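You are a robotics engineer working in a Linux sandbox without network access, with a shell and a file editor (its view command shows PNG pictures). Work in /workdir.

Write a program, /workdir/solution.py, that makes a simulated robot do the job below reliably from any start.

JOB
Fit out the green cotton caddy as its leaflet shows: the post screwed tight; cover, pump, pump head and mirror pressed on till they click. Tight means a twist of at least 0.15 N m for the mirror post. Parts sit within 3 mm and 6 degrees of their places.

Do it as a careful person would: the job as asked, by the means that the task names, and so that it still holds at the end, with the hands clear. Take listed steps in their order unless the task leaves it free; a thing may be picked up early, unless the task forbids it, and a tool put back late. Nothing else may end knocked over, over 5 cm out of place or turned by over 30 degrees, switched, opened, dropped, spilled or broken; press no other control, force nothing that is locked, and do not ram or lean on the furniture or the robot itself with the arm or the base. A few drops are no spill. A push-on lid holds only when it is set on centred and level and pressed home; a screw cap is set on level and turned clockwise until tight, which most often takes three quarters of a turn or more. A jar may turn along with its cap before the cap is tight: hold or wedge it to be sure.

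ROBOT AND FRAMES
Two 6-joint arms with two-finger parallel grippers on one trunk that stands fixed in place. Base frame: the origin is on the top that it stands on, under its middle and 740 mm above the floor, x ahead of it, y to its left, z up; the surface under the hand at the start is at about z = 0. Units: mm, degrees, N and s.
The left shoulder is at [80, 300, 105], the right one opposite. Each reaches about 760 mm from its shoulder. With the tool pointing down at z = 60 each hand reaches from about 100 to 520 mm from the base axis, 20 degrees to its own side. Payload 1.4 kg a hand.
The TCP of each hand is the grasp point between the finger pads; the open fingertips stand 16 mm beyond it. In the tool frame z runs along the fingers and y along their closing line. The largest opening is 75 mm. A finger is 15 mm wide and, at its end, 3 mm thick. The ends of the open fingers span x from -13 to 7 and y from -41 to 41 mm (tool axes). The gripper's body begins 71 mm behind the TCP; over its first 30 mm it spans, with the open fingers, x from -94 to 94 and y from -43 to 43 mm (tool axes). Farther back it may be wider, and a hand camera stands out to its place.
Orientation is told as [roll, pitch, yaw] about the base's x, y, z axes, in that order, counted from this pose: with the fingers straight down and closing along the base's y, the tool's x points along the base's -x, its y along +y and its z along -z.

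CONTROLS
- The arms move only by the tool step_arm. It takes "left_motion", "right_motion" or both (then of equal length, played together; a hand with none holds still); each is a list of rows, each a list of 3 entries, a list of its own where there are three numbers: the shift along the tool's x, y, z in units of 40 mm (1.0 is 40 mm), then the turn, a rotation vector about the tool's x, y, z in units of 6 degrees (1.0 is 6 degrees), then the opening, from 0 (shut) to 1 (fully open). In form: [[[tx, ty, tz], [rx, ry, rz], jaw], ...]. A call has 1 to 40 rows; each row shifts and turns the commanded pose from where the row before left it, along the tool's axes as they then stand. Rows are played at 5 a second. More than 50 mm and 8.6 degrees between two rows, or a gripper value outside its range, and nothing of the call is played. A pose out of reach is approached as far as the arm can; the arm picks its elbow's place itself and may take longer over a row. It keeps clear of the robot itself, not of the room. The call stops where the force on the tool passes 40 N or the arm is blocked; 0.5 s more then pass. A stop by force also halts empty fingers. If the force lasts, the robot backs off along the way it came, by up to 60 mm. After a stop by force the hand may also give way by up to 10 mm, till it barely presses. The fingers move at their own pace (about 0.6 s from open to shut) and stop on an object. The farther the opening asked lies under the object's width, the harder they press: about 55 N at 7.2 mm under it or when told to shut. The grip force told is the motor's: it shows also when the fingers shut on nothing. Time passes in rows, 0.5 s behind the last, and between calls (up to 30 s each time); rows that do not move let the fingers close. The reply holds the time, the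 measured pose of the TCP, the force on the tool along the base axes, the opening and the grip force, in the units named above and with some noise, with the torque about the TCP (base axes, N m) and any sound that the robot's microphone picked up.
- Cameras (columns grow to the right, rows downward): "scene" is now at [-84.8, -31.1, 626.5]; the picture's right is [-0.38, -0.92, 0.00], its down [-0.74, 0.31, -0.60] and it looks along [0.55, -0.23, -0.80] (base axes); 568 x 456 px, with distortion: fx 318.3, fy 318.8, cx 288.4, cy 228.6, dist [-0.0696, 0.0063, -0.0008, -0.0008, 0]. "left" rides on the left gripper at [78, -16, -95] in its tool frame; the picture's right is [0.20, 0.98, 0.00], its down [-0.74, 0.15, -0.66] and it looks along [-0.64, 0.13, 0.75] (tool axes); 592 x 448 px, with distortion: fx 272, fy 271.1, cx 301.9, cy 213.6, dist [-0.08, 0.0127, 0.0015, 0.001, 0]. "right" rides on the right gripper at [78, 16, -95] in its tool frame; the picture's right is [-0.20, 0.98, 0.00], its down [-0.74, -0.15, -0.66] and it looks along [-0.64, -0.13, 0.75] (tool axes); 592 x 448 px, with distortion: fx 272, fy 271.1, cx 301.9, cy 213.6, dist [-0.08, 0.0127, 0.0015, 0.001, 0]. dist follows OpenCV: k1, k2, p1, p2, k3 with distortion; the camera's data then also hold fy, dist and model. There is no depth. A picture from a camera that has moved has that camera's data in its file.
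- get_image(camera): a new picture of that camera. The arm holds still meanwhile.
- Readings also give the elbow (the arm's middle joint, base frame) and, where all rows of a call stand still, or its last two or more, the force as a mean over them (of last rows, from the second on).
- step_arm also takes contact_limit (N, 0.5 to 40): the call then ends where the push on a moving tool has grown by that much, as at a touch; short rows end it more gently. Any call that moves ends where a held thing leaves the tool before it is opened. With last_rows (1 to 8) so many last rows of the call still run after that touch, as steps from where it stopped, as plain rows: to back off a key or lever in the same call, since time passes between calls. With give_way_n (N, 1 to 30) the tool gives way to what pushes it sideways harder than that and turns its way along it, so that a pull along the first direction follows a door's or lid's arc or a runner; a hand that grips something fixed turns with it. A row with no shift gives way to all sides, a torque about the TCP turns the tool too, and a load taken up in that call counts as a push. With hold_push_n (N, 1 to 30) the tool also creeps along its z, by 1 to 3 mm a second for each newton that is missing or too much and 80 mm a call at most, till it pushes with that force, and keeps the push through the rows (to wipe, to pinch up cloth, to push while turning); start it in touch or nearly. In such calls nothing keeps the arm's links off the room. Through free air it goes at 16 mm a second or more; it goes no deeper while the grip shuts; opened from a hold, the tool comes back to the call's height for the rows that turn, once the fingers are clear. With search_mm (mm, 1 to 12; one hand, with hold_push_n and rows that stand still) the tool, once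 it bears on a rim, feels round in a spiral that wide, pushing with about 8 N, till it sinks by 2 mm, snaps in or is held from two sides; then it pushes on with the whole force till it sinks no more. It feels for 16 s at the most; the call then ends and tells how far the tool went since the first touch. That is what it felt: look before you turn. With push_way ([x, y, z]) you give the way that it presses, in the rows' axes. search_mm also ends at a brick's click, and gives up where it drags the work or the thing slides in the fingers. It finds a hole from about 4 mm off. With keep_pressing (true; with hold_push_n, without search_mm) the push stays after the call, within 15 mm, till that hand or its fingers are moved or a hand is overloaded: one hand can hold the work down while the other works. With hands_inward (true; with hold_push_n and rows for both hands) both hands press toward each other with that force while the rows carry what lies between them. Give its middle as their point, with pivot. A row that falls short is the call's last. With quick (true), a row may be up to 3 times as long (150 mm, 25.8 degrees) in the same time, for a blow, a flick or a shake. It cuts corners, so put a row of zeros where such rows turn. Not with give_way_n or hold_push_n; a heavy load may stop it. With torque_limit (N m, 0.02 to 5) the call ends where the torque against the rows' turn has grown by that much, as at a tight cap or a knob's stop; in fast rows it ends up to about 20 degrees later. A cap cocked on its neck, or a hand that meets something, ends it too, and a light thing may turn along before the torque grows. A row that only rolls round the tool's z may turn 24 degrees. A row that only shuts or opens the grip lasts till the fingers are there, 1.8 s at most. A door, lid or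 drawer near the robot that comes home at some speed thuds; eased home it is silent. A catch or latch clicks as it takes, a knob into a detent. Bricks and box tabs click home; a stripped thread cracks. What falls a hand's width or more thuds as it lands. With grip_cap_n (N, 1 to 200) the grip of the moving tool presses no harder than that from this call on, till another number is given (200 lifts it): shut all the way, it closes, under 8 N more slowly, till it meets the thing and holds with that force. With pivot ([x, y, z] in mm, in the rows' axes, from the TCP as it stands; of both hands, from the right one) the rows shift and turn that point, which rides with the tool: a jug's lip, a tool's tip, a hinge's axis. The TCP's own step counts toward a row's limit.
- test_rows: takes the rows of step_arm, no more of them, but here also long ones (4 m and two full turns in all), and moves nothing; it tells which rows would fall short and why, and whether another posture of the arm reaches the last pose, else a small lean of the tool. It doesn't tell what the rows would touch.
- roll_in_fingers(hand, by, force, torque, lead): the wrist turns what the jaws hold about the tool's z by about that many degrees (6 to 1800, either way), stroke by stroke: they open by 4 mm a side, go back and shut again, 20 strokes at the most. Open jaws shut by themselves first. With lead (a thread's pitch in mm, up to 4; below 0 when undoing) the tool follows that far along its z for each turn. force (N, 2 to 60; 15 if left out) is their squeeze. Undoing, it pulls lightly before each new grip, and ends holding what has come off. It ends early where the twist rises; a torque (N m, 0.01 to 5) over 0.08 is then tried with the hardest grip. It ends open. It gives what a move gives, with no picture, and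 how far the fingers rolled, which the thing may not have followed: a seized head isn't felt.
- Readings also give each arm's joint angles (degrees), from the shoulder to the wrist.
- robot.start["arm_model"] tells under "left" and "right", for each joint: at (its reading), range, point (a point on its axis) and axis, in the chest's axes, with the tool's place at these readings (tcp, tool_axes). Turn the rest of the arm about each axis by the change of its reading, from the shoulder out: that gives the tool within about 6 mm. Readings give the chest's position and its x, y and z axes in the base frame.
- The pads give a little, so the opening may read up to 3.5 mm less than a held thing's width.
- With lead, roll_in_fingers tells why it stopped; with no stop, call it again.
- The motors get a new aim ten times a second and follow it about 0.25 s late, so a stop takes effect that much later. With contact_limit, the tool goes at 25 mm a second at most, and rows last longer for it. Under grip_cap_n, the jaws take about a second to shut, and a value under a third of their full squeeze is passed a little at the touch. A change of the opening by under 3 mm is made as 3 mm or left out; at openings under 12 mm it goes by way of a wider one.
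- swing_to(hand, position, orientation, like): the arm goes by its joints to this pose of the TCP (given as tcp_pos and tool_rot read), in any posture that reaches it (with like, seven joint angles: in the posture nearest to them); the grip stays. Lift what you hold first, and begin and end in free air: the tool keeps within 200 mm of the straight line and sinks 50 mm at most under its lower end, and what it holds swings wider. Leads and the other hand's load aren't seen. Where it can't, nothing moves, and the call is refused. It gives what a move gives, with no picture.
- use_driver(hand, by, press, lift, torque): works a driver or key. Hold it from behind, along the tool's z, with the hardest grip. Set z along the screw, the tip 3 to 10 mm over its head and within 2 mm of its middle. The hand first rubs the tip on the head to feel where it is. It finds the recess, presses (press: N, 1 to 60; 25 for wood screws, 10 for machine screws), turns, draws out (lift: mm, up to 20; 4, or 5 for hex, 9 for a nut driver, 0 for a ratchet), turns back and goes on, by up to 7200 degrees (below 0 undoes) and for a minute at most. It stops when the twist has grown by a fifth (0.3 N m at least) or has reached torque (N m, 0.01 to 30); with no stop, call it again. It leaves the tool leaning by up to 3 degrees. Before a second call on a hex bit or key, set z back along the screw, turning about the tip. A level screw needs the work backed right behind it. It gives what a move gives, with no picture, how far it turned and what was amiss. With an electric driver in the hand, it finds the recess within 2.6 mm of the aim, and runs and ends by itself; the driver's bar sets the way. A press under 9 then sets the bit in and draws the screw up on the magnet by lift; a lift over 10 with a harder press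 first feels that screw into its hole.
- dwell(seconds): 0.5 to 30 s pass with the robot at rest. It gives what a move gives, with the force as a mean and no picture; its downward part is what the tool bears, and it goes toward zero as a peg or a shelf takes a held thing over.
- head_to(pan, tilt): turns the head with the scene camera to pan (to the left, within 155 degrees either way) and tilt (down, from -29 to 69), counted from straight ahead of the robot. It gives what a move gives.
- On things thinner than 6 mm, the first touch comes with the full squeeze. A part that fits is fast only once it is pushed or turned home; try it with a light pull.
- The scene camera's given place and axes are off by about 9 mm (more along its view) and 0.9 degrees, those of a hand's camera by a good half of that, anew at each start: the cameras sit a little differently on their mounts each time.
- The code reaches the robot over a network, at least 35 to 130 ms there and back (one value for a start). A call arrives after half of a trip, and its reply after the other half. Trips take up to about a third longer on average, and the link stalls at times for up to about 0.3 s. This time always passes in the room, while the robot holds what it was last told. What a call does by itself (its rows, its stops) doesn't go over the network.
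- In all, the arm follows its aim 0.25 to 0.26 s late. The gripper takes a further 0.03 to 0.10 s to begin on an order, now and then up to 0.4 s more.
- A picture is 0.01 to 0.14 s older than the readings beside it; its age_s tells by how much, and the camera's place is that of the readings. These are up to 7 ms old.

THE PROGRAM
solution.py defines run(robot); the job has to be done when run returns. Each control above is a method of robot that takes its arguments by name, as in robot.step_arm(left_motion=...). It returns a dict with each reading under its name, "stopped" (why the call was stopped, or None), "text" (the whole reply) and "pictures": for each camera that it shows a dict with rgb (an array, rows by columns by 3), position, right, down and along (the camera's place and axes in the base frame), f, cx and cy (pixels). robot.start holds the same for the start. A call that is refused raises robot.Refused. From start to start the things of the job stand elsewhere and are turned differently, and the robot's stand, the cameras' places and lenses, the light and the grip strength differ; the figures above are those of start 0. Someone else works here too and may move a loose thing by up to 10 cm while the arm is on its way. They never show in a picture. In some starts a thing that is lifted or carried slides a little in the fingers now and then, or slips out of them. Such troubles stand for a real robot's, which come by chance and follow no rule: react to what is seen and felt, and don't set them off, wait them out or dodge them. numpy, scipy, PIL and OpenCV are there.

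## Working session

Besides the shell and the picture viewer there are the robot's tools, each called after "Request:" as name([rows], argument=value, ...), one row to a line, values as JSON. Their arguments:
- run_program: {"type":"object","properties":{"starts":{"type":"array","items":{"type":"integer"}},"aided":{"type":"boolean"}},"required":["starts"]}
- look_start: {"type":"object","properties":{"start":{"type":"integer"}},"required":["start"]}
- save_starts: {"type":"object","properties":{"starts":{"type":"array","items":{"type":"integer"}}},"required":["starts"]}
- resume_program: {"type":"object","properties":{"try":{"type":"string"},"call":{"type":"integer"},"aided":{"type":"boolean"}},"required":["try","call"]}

Start 0 reads:
t: 0.0
left_tcp_pos: [396.9, 295.8, 125.0]
left_tool_rot: [-0.3, 0.4, 0.1]
left_ft_force: [-0.6, 0.2, -0.1]
left_ft_torque: [-0.02, 0.01, 0.03]
left_width: 74.9
left_grip_force: 0.1
left_joint angles: [0.5, 24.9, 0.0, 74.2, 81.3, 89.7, 0.6]
left_elbow: [191.0, 299.0, 344.0]
right_tcp_pos: [162.1, -540.5, 123.6]
right_tool_rot: [-0.2, -0.1, -0.1]
right_ft_force: [0.4, -0.5, 0.0]
right_ft_torque: [0.03, 0.01, 0.0]
right_width: 74.9
right_grip_force: 0.0
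right_joint angles: [-58.7, 1.7, 0.0, 103.2, 74.9, 90.0, -58.6]
right_elbow: [75.0, -323.9, 368.8]
chest position: [0.1, -0.0, 104.9]
chest axes: [[1.0, 0.0, 0.0], [0.0, 1.0, 0.0], [0.0, 0.0, 1.0]]
head pan, tilt: [-22.5, 53.3]
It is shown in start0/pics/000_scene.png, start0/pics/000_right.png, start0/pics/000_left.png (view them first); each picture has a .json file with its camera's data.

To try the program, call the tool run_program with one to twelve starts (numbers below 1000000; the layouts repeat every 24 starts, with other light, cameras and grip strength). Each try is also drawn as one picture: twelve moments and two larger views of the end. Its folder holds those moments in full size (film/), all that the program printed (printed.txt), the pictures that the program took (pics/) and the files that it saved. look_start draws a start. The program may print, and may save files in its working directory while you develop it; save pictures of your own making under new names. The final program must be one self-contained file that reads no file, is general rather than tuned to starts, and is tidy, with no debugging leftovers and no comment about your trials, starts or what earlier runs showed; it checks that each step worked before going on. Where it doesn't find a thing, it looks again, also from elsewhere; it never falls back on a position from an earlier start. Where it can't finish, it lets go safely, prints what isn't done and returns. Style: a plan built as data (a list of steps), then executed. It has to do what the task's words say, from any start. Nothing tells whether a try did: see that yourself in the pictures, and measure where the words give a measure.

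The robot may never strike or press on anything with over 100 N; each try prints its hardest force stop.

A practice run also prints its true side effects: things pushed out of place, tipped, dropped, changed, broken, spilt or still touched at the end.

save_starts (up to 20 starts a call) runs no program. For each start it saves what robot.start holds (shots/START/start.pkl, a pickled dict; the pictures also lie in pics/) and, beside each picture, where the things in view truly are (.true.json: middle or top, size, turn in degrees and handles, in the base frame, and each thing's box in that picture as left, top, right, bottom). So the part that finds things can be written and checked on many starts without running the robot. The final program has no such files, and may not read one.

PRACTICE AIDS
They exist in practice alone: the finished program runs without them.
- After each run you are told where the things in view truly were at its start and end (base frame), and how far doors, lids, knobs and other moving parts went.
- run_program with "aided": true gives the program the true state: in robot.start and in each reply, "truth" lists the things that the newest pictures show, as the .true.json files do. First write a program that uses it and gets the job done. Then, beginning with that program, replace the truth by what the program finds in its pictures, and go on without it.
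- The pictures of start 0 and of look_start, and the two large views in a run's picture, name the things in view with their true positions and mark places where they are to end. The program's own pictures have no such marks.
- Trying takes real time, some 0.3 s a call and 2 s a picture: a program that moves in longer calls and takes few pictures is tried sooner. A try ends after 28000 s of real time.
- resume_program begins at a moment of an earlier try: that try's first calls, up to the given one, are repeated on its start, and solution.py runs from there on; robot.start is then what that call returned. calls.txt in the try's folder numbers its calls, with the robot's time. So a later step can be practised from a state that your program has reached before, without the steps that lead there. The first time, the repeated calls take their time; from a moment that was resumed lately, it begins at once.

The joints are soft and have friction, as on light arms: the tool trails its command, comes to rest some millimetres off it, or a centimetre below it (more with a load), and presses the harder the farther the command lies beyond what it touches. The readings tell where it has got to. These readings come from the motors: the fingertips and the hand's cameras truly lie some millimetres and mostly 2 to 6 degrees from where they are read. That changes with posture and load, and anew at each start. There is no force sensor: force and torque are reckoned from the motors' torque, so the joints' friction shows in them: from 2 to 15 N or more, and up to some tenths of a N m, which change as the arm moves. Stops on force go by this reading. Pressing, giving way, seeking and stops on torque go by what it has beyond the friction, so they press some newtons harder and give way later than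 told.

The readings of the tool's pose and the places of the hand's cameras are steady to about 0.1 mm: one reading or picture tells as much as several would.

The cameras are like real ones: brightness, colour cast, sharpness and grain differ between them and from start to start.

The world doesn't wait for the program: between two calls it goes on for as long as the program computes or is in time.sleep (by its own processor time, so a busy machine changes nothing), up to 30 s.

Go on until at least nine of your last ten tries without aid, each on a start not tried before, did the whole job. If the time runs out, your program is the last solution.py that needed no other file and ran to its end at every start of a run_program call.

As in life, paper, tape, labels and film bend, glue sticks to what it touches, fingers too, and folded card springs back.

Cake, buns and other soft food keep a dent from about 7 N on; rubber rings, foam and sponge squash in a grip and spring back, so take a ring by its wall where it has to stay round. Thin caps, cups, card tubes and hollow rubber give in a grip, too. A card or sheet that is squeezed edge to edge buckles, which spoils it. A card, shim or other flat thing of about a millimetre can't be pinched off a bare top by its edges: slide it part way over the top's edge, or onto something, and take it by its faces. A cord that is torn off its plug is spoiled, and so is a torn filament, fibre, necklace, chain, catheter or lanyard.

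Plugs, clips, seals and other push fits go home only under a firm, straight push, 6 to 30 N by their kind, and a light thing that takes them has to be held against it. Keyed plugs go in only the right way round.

```bash
cd /workdir; ls -laR . | head -60; cat start0/pics/*.json; nproc; free -g; python3 -c "import cv2, scipy, numpy; print(cv2.__version__, scipy.__version__, numpy.__version__)"; pip list 2>/dev/null
```

```text
.:
total 16
drwxr-xr-x  4 agent agent 4096 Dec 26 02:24 .
drwxr-xr-x 22 root  root  4096 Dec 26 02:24 ..
drwxr-xr-x  2 agent agent 4096 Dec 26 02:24 pics
drwxr-xr-x  3 agent agent 4096 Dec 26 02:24 start0

./pics:
total 8
drwxr-xr-x 2 agent agent 4096 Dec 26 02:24 .
drwxr-xr-x 4 agent agent 4096 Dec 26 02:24 ..

./start0:
total 12
drwxr-xr-x 3 agent agent 4096 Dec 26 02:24 .
drwxr-xr-x 4 agent agent 4096 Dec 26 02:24 ..
drwxr-xr-x 2 agent agent 4096 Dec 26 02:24 pics

./start0/pics:
total 1064
drwxr-xr-x 2 agent agent   4096 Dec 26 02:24 .
drwxr-xr-x 3 agent agent   4096 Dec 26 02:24 ..
-rw-r--r-- 1 agent agent    271 Jan  1  1970 000_left.json
-rw-r--r-- 1 agent agent 385713 Jan  1  1970 000_left.png
-rw-r--r-- 1 agent agent    271 Jan  1  1970 000_right.json
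-rw-r--r-- 1 agent agent 335210 Jan  1  1970 000_right.png
-rw-r--r-- 1 agent agent    274 Jan  1  1970 000_scene.json
-rw-r--r-- 1 agent agent 342375 Jan  1  1970 000_scene.png
{"position": [320.0, 279.8, 220.2], "right": [-0.2031, 0.9792, -0.0031], "down": [0.7433, 0.1562, 0.6505], "along": [0.6374, 0.1298, -0.7595], "f": 272.0, "cx": 301.9, "cy": 213.6, "fy": 271.1, "dist": [-0.08, 0.0127, 0.0015, 0.001, 0], "model": "radial", "age_s": 0.042}{"position": [83.4, -523.8, 217.5], "right": [0.2059, 0.9786, -0.0032], "down": [0.7366, -0.1528, 0.6588], "along": [0.6442, -0.138, -0.7523], "f": 272.0, "cx": 301.9, "cy": 213.6, "fy": 271.1, "dist": [-0.08, 0.0127, 0.0015, 0.001, 0], "model": "radial", "age_s": 0.042}{"position": [-84.8, -31.1, 626.5], "right": [-0.383, -0.9238, 0.0], "down": [-0.7409, 0.3072, -0.5973], "along": [0.5517, -0.2288, -0.802], "f": 318.3, "cx": 288.4, "cy": 228.6, "fy": 318.8, "dist": [-0.0696, 0.0063, -0.0008, -0.0008, 0], "model": "radial", "age_s": 0.036}2
               total        used        free      shared  buff/cache   available
Mem:               3           0           3           0           0           3
Swap:              0           0           0
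4.12.0 1.16.1 2.3.5
```

View /workdir/start0/pics/000_scene.png

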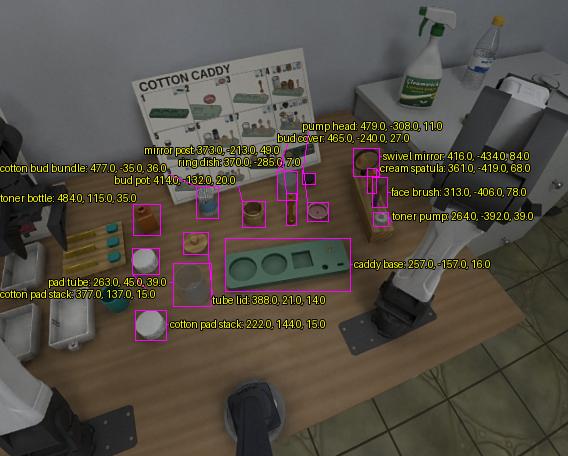

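View /workdir/start0/pics/000_right.png

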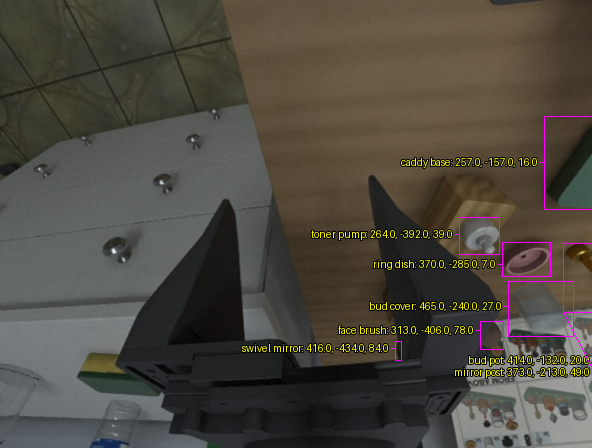

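View /workdir/start0/pics/000_left.png

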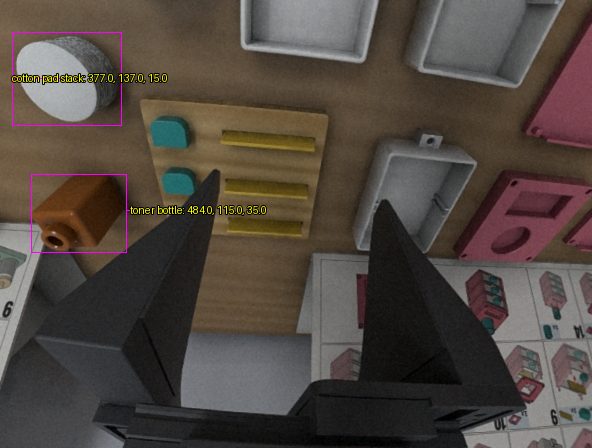

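Request:
save_starts(starts=[0,1,2,3,4,5,6,7,8,9,10,11,12,13,14,15,16,17,18,19])

```text
shots/0: start.pkl, pics/000_scene.true.json, pics/000_right.true.json, pics/000_left.true.json
shots/1: start.pkl, pics/000_scene.true.json, pics/000_right.true.json, pics/000_left.true.json
shots/2: start.pkl, pics/000_scene.true.json, pics/000_right.true.json, pics/000_left.true.json
shots/3: start.pkl, pics/000_scene.true.json, pics/000_right.true.json, pics/000_left.true.json
shots/4: start.pkl, pics/000_scene.true.json, pics/000_right.true.json, pics/000_left.true.json
shots/5: start.pkl, pics/000_scene.true.json, pics/000_right.true.json, pics/000_left.true.json
shots/6: start.pkl, pics/000_scene.true.json, pics/000_right.true.json, pics/000_left.true.json
shots/7: start.pkl, pics/000_scene.true.json, pics/000_right.true.json, pics/000_left.true.json
shots/8: start.pkl, pics/000_scene.true.json, pics/000_right.true.json, pics/000_left.true.json
shots/9: start.pkl, pics/000_scene.true.json, pics/000_right.true.json, pics/000_left.true.json
shots/10: start.pkl, pics/000_scene.true.json, pics/000_right.true.json, pics/000_left.true.json
shots/11: start.pkl, pics/000_scene.true.json, pics/000_right.true.json, pics/000_left.true.json
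shots/12: start.pkl, pics/000_scene.true.json, pics/000_right.true.json, pics/000_left.true.json
shots/13: start.pkl, pics/000_scene.true.json, pics/000_right.true.json, pics/000_left.true.json
shots/14: start.pkl, pics/000_scene.true.json, pics/000_right.true.json, pics/000_left.true.json
shots/15: start.pkl, pics/000_scene.true.json, pics/000_right.true.json, pics/000_left.true.json
shots/16: start.pkl, pics/000_scene.true.json, pics/000_right.true.json, pics/000_left.true.json
shots/17: start.pkl, pics/000_scene.true.json, pics/000_right.true.json, pics/000_left.true.json
shots/18: start.pkl, pics/000_scene.true.json, pics/000_right.true.json, pics/000_left.true.json
shots/19: start.pkl, pics/000_scene.true.json, pics/000_right.true.json, pics/000_left.true.json
```

Request:
look_start(start=1)

```text
t: 0.0
left_tcp_pos: [396.9, 295.4, 121.1]
left_tool_rot: [-0.4, 0.4, 0.0]
left_ft_force: [0.4, 0.2, 0.4]
left_ft_torque: [0.04, 0.0, 0.0]
left_width: 75.0
left_grip_force: 0.0
left_joint angles: [0.5, 24.8, 0.0, 75.2, 80.3, 89.6, 0.5]
left_elbow: [191.2, 298.9, 344.8]
right_tcp_pos: [397.0, -295.8, 124.4]
right_tool_rot: [0.4, 1.0, -0.1]
right_ft_force: [0.2, -0.3, -0.7]
right_ft_torque: [-0.01, 0.04, 0.01]
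right_width: 75.0
right_grip_force: 0.1
right_joint angles: [0.5, 25.5, 0.0, 73.6, 81.9, 89.6, 0.6]
right_elbow: [193.9, -299.0, 343.1]
chest position: [-0.0, -0.1, 105.0]
chest axes: [[1.0, 0.0, 0.0], [0.0, 1.0, 0.0], [0.0, 0.0, 1.0]]
head pan, tilt: [-26.4, 51.8]
pictures: runs/002_start1/pics/000_scene.png, runs/002_start1/pics/000_right.png, runs/002_start1/pics/000_left.png
```

```bash
cd /workdir; cat shots/0/pics/000_scene.true.json | python3 -m json.tool --compact; echo; ls shots/0 shots/0/pics; python3 -c "
import pickle
d=pickle.load(open('shots/0/start.pkl','rb'))
for k,v in d.items():
    if k=='pictures':
        for c,p in v.items(): print(c,{a:(b if a!='rgb' else b.shape) for a,b in p.items()})
    else: print(k,repr(v))
"
```

```text
{"time_s":0.0,"things":[{"name":"caddy base","centre":[257.0,-157.0,16.0],"size":[270.0,86.0,32.0],"yaw":-101.0,"tilt":0,"foot_top_z":[0.0,32.0],"box":[225,238,350,291]},{"name":"ring dish","centre":[370.0,-285.0,7.0],"size":[52.0,52.0,13.0],"yaw":-92.0,"tilt":0,"foot_top_z":[0.0,13.0],"box":[307,202,328,221]},{"name":"pad tube","centre":[263.0,45.0,39.0],"size":[58.0,58.0,78.0],"yaw":-94.0,"tilt":0,"foot_top_z":[0.0,78.0],"box":[173,263,211,306]},{"name":"bud pot","centre":[414.0,-132.0,20.0],"size":[54.0,54.0,40.0],"yaw":-55.0,"tilt":0,"foot_top_z":[0.0,40.0],"box":[242,201,265,227]},{"name":"toner bottle","centre":[484.0,115.0,35.0],"size":[40.0,40.0,69.0],"yaw":-83.0,"tilt":0,"foot_top_z":[0.0,69.0],"box":[133,204,160,235]},{"name":"cotton pad stack","centre":[222.0,144.0,15.0],"size":[50.0,50.0,30.0],"yaw":-63.0,"tilt":0,"foot_top_z":[0.0,30.0],"box":[135,310,166,340]},{"name":"cotton pad stack","centre":[377.0,137.0,15.0],"size":[50.0,50.0,30.0],"yaw":-98.0,"tilt":0,"foot_top_z":[0.0,30.0],"box":[132,248,159,274]},{"name":"cotton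 bud bundle","centre":[477.0,-35.0,36.0],"size":[41.0,41.0,72.0],"yaw":-128.0,"tilt":0,"foot_top_z":[0.0,72.0],"box":[196,186,218,218]},{"name":"tube lid","centre":[388.0,21.0,14.0],"size":[58.0,58.0,28.0],"yaw":-83.0,"tilt":0,"foot_top_z":[0.0,28.0],"box":[183,232,208,254]},{"name":"face brush","centre":[313.0,-406.0,78.0],"size":[23.0,23.0,107.0],"yaw":-105.0,"tilt":0,"foot_top_z":[24.0,131.0],"box":[372,177,387,207]},{"name":"cream spatula","centre":[361.0,-419.0,68.0],"size":[18.0,4.0,88.0],"yaw":-15.0,"tilt":0,"foot_top_z":[24.0,112.0],"box":[367,168,376,193]},{"name":"mirror post","centre":[373.0,-213.0,49.0],"size":[24.0,24.0,97.0],"yaw":-81.0,"tilt":0,"foot_top_z":[0.0,97.0],"box":[286,193,296,225]},{"name":"toner pump","centre":[264.0,-392.0,39.0],"size":[29.0,29.0,69.0],"yaw":-105.0,"tilt":0,"foot_top_z":[4.0,73.0],"box":[373,212,388,226]},{"name":"bud cover","centre":[465.0,-240.0,27.0],"size":[54.0,54.0,54.0],"yaw":-98.0,"tilt":0,"foot_top_z":[0.0,54.0],"box":[277,171,297,200]},{"name":"pump head","centre":[479.0,-308.0,11.0],"size":[34.0,34.0,21.0],"yaw":-89.0,"tilt":0,"foot_top_z":[0.0,21.0],"box":[302,173,315,184]},{"name":"swivel mirror","centre":[416.0,-434.0,84.0],"size":[64.0,14.0,80.0],"yaw":-105.0,"tilt":0,"foot_top_z":[44.0,124.0],"box":[353,148,379,176]}]}

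shots/0:
pics
start.pkl

shots/0/pics:
000_left.json
000_left.png
000_left.true.json
000_right.json
000_right.png
000_right.true.json
000_scene.json
000_scene.png
000_scene.true.json
stopped None
text 't: 0.0\nleft_tcp_pos: [396.9, 295.8, 125.0]\nleft_tool_rot: [-0.3, 0.4, 0.1]\nleft_ft_force: [-0.6, 0.2, -0.1]\nleft_ft_torque: [-0.02, 0.01, 0.03]\nleft_width: 74.9\nleft_grip_force: 0.1\nleft_joint angles: [0.5, 24.9, 0.0, 74.2, 81.3, 89.7, 0.6]\nleft_elbow: [191.0, 299.0, 344.0]\nright_tcp_pos: [162.1, -540.5, 123.6]\nright_tool_rot: [-0.2, -0.1, -0.1]\nright_ft_force: [0.4, -0.5, 0.0]\nright_ft_torque: [0.03, 0.01, 0.0]\nright_width: 74.9\nright_grip_force: 0.0\nright_joint angles: [-58.7, 1.7, 0.0, 103.2, 74.9, 90.0, -58.6]\nright_elbow: [75.0, -323.9, 368.8]\nchest position: [0.1, -0.0, 104.9]\nchest axes: [[1.0, 0.0, 0.0], [0.0, 1.0, 0.0], [0.0, 0.0, 1.0]]\nhead pan, tilt: [-22.5, 53.3]'
t 0.0
left_tcp_pos [396.9, 295.8, 125.0]
left_tool_rot [-0.3, 0.4, 0.1]
left_ft_force [-0.6, 0.2, -0.1]
left_ft_torque [-0.02, 0.01, 0.03]
left_width 74.9
left_grip_force 0.1
left_joint angles [0.5, 24.9, 0.0, 74.2, 81.3, 89.7, 0.6]
left_elbow [191.0, 299.0, 344.0]
right_tcp_pos [162.1, -540.5, 123.6]
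right_tool_rot [-0.2, -0.1, -0.1]
right_ft_force [0.4, -0.5, 0.0]
right_ft_torque [0.03, 0.01, 0.0]
right_width 74.9
right_grip_force 0.0
right_joint angles [-58.7, 1.7, 0.0, 103.2, 74.9, 90.0, -58.6]
right_elbow [75.0, -323.9, 368.8]
chest position [0.1, -0.0, 104.9]
chest axes [[1.0, 0.0, 0.0], [0.0, 1.0, 0.0], [0.0, 0.0, 1.0]]
head pan, tilt [-22.5, 53.3]
scene {'position': array([-84.8, -31.1, 626.5]), 'right': array([-0.383 , -0.9238,  0.    ]), 'down': array([-0.7409,  0.3072, -0.5973]), 'along': array([ 0.5517, -0.2288, -0.802 ]), 'f': 318.3, 'cx': 288.4, 'cy': 228.6, 'fy': 318.8, 'dist': array([-0.0696,  0.0063, -0.0008, -0.0008,  0.    ]), 'model': 'radial', 'age_s': 0.036, 'rgb': (456, 568, 3)}
right {'position': array([  83.4, -523.8,  217.5]), 'right': array([ 0.2059,  0.9786, -0.0032]), 'down': array([ 0.7366, -0.1528,  0.6588]), 'along': array([ 0.6442, -0.138 , -0.7523]), 'f': 272.0, 'cx': 301.9, 'cy': 213.6, 'fy': 271.1, 'dist': array([-0.08  ,  0.0127,  0.0015,  0.001 ,  0.    ]), 'model': 'radial', 'age_s': 0.042, 'rgb': (448, 592, 3)}
left {'position': array([320. , 279.8, 220.2]), 'right': array([-0.2031,  0.9792, -0.0031]), 'down': array([0.7433, 0.1562, 0.6505]), 'along': array([ 0.6374,  0.1298, -0.7595]), 'f': 272.0, 'cx': 301.9, 'cy': 213.6, 'fy': 271.1, 'dist': array([-0.08  ,  0.0127,  0.0015,  0.001 ,  0.    ]), 'model': 'radial', 'age_s': 0.042, 'rgb': (448, 592, 3)}
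arm_model {'left': {'at': [0.48, 24.91, 0.0, 74.17, 81.34, 89.73, 0.58], 'range': [[-148.0, 173.0], [-88.0, 118.0], [0.0, 0.0], [2.0, 175.0], [-88.0, 88.0], [2.0, 178.0], [-118.0, 118.0]], 'point': [[60.0, 300.0, -40.9], [80.0, 299.8, 0.0], [80.0, 299.8, 0.0], [191.2, 298.9, 239.5], [442.6, 296.7, 260.1], [481.5, 296.4, 185.8], [441.8, 296.6, 150.8]], 'axis': [[0.0, 0.0, -1.0], [0.0085, 1.0, 0.0], [0.0, 0.0, 0.0], [0.0085, 1.0, 0.0], [0.0085, 1.0, 0.0], [0.9999, -0.0085, -0.0074], [0.0074, 0.0047, 1.0]], 'slides': [False, False, False, False, False, False, False], 'tcp': [396.8, 295.9, 20.1], 'tool_axes': [[-1.0, -0.0017, 0.0074], [-0.0017, 1.0, -0.0047], [-0.0074, -0.0047, -1.0]]}, 'right': {'at': [-58.73, 1.74, 0.0, 103.16, 74.86, 90.0, -58.64], 'range': [[-148.0, 173.0], [-88.0, 118.0], [0.0, 0.0], [2.0, 175.0], [-88.0, 88.0], [2.0, 178.0], [-118.0, 118.0]], 'point': [[60.0, -300.0, -40.9], [70.4, -317.1, 0.0], [70.4, -317.1, 0.0], [74.6, -323.9, 263.9], [205.5, -539.5, 258.9], [226.1, -573.5, 185.1], [205.7, -539.9, 149.6]], 'axis': [[0.0, 0.0, 1.0], [0.8547, 0.5191, 0.0], [0.0, 0.0, 0.0], [0.8547, 0.5191, 0.0], [0.8547, 0.5191, 0.0], [-0.5191, 0.8547, -0.0043], [0.0022, -0.0037, -1.0]], 'slides': [False, False, False, False, False, False, False], 'tcp': [162.0, -540.3, 18.5], 'tool_axes': [[-1.0, 0.0016, -0.0022], [0.0016, 1.0, -0.0037], [0.0022, -0.0037, -1.0]]}}
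```

View /workdir/runs/002_start1/pics/000_scene.png

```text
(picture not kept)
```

```bash
cd /workdir; mkdir -p v; python3 -c "
import pickle,cv2,numpy as np
d=pickle.load(open('shots/0/start.pkl','rb'))
im=d['pictures']['scene']['rgb'][30:360,100:430,::-1]
cv2.imwrite('v/a.png',cv2.resize(im,None,fx=4,fy=4,interpolation=cv2.INTER_CUBIC))
ims=[pickle.load(open(f'shots/{i}/start.pkl','rb'))['pictures']['scene']['rgb'][:,:,::-1] for i in range(2,14)]
cv2.imwrite('v/b.png',np.vstack([np.hstack([cv2.resize(x,(568,456)) for x in ims[i*3:i*3+3]]) for i in range(4)]))
"
python3 - <<'E'
import json,glob
for i in range(20):
    T={}
    for c in ['scene','left','right']:
        for t in json.load(open(f'/workdir/shots/{i}/pics/000_{c}.true.json'))['things']:
            T[(t['name'],tuple(t['centre']))]=t
    print(i,'; '.join(f"{t['name']} {t['centre'][0]:.0f},{t['centre'][1]:.0f} y{t['yaw']:.0f}" for t in T.values()))
E
```

```text
0 caddy base 257,-157 y-101; ring dish 370,-285 y-92; pad tube 263,45 y-94; bud pot 414,-132 y-55; toner bottle 484,115 y-83; cotton pad stack 222,144 y-63; cotton pad stack 377,137 y-98; cotton bud bundle 477,-35 y-128; tube lid 388,21 y-83; face brush 313,-406 y-105; cream spatula 361,-419 y-15; mirror post 373,-213 y-81; toner pump 264,-392 y-105; bud cover 465,-240 y-98; pump head 479,-308 y-89; swivel mirror 416,-434 y-105
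1 caddy base 268,-146 y-95; ring dish 368,-337 y-83; pad tube 293,38 y-87; bud pot 387,-163 y-79; toner bottle 443,108 y-112; cotton pad stack 206,106 y-102; cotton pad stack 362,133 y-96; cotton bud bundle 467,-122 y-94; tube lid 370,48 y-88; cream spatula 293,-422 y-6; mirror post 275,-341 y-83; bud cover 398,-249 y-63; pump head 474,-347 y-97; swivel mirror 350,-429 y-96; drawer divider 411,276 y-90; drawer divider 455,276 y-90
2 caddy base 281,-55 y-87; ring dish 383,-45 y-94; pad tube 156,36 y-68; bud pot 296,129 y-93; toner bottle 532,135 y-88; cotton pad stack 191,202 y-88; cotton pad stack 455,211 y-106; cotton bud bundle 454,141 y-96; tube lid 392,62 y-100; face brush 284,-344 y-99; cream spatula 334,-352 y-9; mirror post 182,-185 y-111; toner pump 235,-336 y-99; bud cover 457,-151 y-102; pump head 376,-148 y-72; swivel mirror 390,-361 y-99
3 caddy base 237,-49 y-83; ring dish 376,-159 y-88; pad tube 300,147 y-96; bud pot 461,9 y-109; toner bottle 514,163 y-128; cotton pad stack 188,221 y-119; cotton pad stack 358,230 y-95; cotton bud bundle 470,92 y-90; tube lid 391,96 y-79; face brush 291,-337 y-83; cream spatula 341,-331 y7; mirror post 317,-247 y-70; toner pump 241,-343 y-83; bud cover 469,-152 y-94; pump head 458,-268 y-93; swivel mirror 397,-324 y-83
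4 caddy base 250,-53 y-96; ring dish 356,-188 y-74; pad tube 287,139 y-96; bud pot 435,3 y-111; toner bottle 454,149 y-111; cotton pad stack 253,223 y-86; cotton pad stack 373,214 y-79; cotton bud bundle 474,82 y-96; tube lid 370,123 y-97; face brush 327,-323 y-108; cream spatula 375,-338 y-18; mirror post 285,-223 y-77; toner pump 279,-308 y-108; bud cover 440,-148 y-73; pump head 473,-238 y-86; swivel mirror 429,-355 y-108
5 caddy base 264,-140 y-91; ring dish 361,-227 y-92; pad tube 299,47 y-95; bud pot 439,-174 y-86; toner bottle 438,103 y-96; cotton pad stack 260,128 y-116; cotton pad stack 469,-14 y-88; cotton bud bundle 465,-91 y-93; tube lid 389,1 y-78; face brush 313,-447 y-87; cream spatula 363,-445 y3; mirror post 296,-355 y-122; bud cover 374,-301 y-96; pump head 452,-359 y-88; swivel mirror 420,-442 y-87; drawer divider 411,276 y-90
6 caddy base 248,-52 y-96; ring dish 420,-61 y-115; pad tube 251,140 y-86; bud pot 366,41 y-76; toner bottle 501,185 y-67; cotton pad stack 150,216 y-102; cotton pad stack 402,221 y-106; cotton bud bundle 454,101 y-68; tube lid 329,142 y-84; face brush 320,-340 y-95; cream spatula 370,-345 y-5; mirror post 184,-247 y-103; toner pump 270,-336 y-95; bud cover 380,-230 y-81; pump head 424,-160 y-87; swivel mirror 426,-350 y-95
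7 caddy base 280,-47 y-93; ring dish 385,-96 y-119; pad tube 201,173 y-59; bud pot 440,-2 y-96; toner bottle 478,171 y-71; cotton pad stack 295,228 y-71; cotton pad stack 379,225 y-64; cotton bud bundle 488,81 y-101; tube lid 387,109 y-124; face brush 378,-303 y-108; cream spatula 425,-319 y-18; mirror post 174,-223 y-109; toner pump 330,-288 y-108; bud cover 472,-105 y-87; pump head 381,-191 y-115; swivel mirror 480,-336 y-108
8 caddy base 237,-57 y-112; ring dish 392,-71 y-95; pad tube 186,138 y-67; bud pot 379,54 y-87; toner bottle 479,223 y-113; cotton pad stack 235,220 y-92; cotton pad stack 409,145 y-104; cotton bud bundle 466,77 y-93; tube lid 288,136 y-88; face brush 371,-329 y-70; cream spatula 418,-312 y20; mirror post 250,-256 y-88; toner pump 324,-346 y-70; bud cover 469,-61 y-94; pump head 420,-138 y-122; swivel mirror 471,-293 y-70
9 caddy base 289,-153 y-88; ring dish 323,-340 y-97; pad tube 286,49 y-88; bud pot 451,-154 y-85; toner bottle 452,73 y-102; cotton pad stack 214,132 y-61; cotton pad stack 343,137 y-99; cotton bud bundle 472,-50 y-85; tube lid 373,40 y-85; cream spatula 300,-434 y6; mirror post 226,-340 y-65; toner pump 200,-445 y-84; bud cover 457,-229 y-93; pump head 408,-320 y-57; swivel mirror 356,-428 y-84; drawer divider 411,276 y-90
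10 caddy base 265,-53 y-85; ring dish 378,-96 y-89; pad tube 226,140 y-70; bud pot 458,-42 y-80; toner bottle 485,185 y-89; cotton pad stack 230,244 y-82; cotton pad stack 318,150 y-64; cotton bud bundle 413,117 y-109; tube lid 373,5 y-81; face brush 364,-311 y-104; cream spatula 412,-323 y-14; mirror post 198,-241 y-84; toner pump 315,-300 y-104; bud cover 468,-140 y-83; pump head 417,-220 y-79; swivel mirror 468,-336 y-104
11 caddy base 263,-58 y-96; ring dish 443,-67 y-60; pad tube 195,141 y-99; bud pot 394,39 y-90; toner bottle 449,214 y-94; cotton pad stack 216,260 y-103; cotton pad stack 367,222 y-77; cotton bud bundle 472,21 y-73; tube lid 369,142 y-91; face brush 321,-326 y-109; cream spatula 368,-342 y-19; mirror post 239,-225 y-91; toner pump 274,-309 y-109; bud cover 382,-152 y-103; pump head 474,-200 y-99; swivel mirror 422,-361 y-109
12 caddy base 279,-57 y-97; ring dish 452,-42 y-82; pad tube 214,138 y-119; bud pot 387,45 y-90; toner bottle 485,163 y-71; cotton pad stack 226,224 y-82; cotton pad stack 405,146 y-115; cotton bud bundle 462,71 y-91; tube lid 323,136 y-88; face brush 334,-334 y-88; cream spatula 384,-335 y2; mirror post 313,-254 y-68; toner pump 284,-335 y-88; bud cover 478,-154 y-94; pump head 473,-221 y-71; swivel mirror 441,-331 y-88
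13 caddy base 254,-48 y-95; ring dish 364,-109 y-61; pad tube 286,141 y-93; bud pot 440,4 y-73; toner bottle 483,191 y-105; cotton pad stack 183,217 y-90; cotton pad stack 363,234 y-87; cotton bud bundle 494,123 y-75; tube lid 386,122 y-74; face brush 381,-302 y-70; cream spatula 435,-305 y-3; mirror post 348,-237 y-99; toner pump 335,-300 y-93; bud cover 458,-86 y-105; pump head 411,-185 y-94; swivel mirror 492,-308 y-93
14 caddy base 246,-49 y-88; ring dish 390,-130 y-84; pad tube 287,137 y-94; bud pot 431,14 y-91; toner bottle 478,169 y-124; cotton pad stack 180,242 y-61; cotton pad stack 279,239 y-102; cotton bud bundle 483,95 y-97; tube lid 382,135 y-95; face brush 275,-333 y-75; cream spatula 323,-320 y15; mirror post 322,-242 y-61; toner pump 227,-346 y-75; bud cover 475,-66 y-75; pump head 396,-209 y-57; swivel mirror 378,-305 y-75
15 caddy base 263,-158 y-76; ring dish 389,-177 y-70; pad tube 192,52 y-121; bud pot 471,-113 y-99; toner bottle 437,106 y-103; cotton pad stack 188,143 y-65; cotton pad stack 293,132 y-85; cotton bud bundle 473,32 y-86; tube lid 335,37 y-99; cream spatula 313,-395 y10; mirror post 300,-327 y-90; bud cover 459,-253 y-90; pump head 455,-332 y-112; swivel mirror 369,-385 y-80; drawer divider 411,276 y-90; drawer divider 455,276 y-90
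16 caddy base 229,-49 y-111; ring dish 385,-65 y-88; pad tube 290,140 y-90; bud pot 474,0 y-101; toner bottle 460,173 y-124; cotton pad stack 207,172 y-68; cotton pad stack 374,223 y-86; cotton bud bundle 486,107 y-98; tube lid 378,107 y-85; face brush 308,-335 y-83; cream spatula 358,-329 y7; mirror post 394,-240 y-117; toner pump 258,-341 y-83; bud cover 415,-148 y-112; pump head 460,-233 y-121; swivel mirror 414,-322 y-83
17 caddy base 292,-55 y-91; ring dish 381,-76 y-83; pad tube 189,78 y-85; bud pot 465,-6 y-61; toner bottle 538,151 y-87; cotton pad stack 211,262 y-58; cotton pad stack 456,221 y-122; cotton bud bundle 475,112 y-106; tube lid 386,113 y-88; face brush 365,-324 y-70; cream spatula 412,-306 y20; mirror post 236,-239 y-118; toner pump 318,-341 y-70; bud cover 479,-140 y-110; pump head 388,-181 y-108; swivel mirror 466,-286 y-70
18 caddy base 260,-42 y-92; ring dish 360,-75 y-76; pad tube 284,148 y-92; bud pot 424,7 y-92; toner bottle 454,141 y-82; cotton pad stack 192,171 y-103; cotton pad stack 362,194 y-72; cotton bud bundle 453,72 y-92; tube lid 371,102 y-90; face brush 334,-305 y-79; cream spatula 384,-295 y15; mirror post 221,-230 y-96; toner pump 284,-315 y-79; bud cover 452,-89 y-79; pump head 462,-206 y-69; swivel mirror 439,-285 y-79
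19 caddy base 249,-47 y-84; ring dish 355,-147 y-84; pad tube 177,162 y-106; bud pot 391,54 y-83; toner bottle 475,211 y-92; cotton pad stack 278,226 y-101; cotton pad stack 407,232 y-88; cotton bud bundle 464,41 y-82; tube lid 337,143 y-96; face brush 337,-345 y-70; cream spatula 381,-328 y20; mirror post 295,-247 y-87; toner pump 290,-362 y-70; bud cover 434,-138 y-102; pump head 382,-236 y-82; swivel mirror 438,-309 y-70
```

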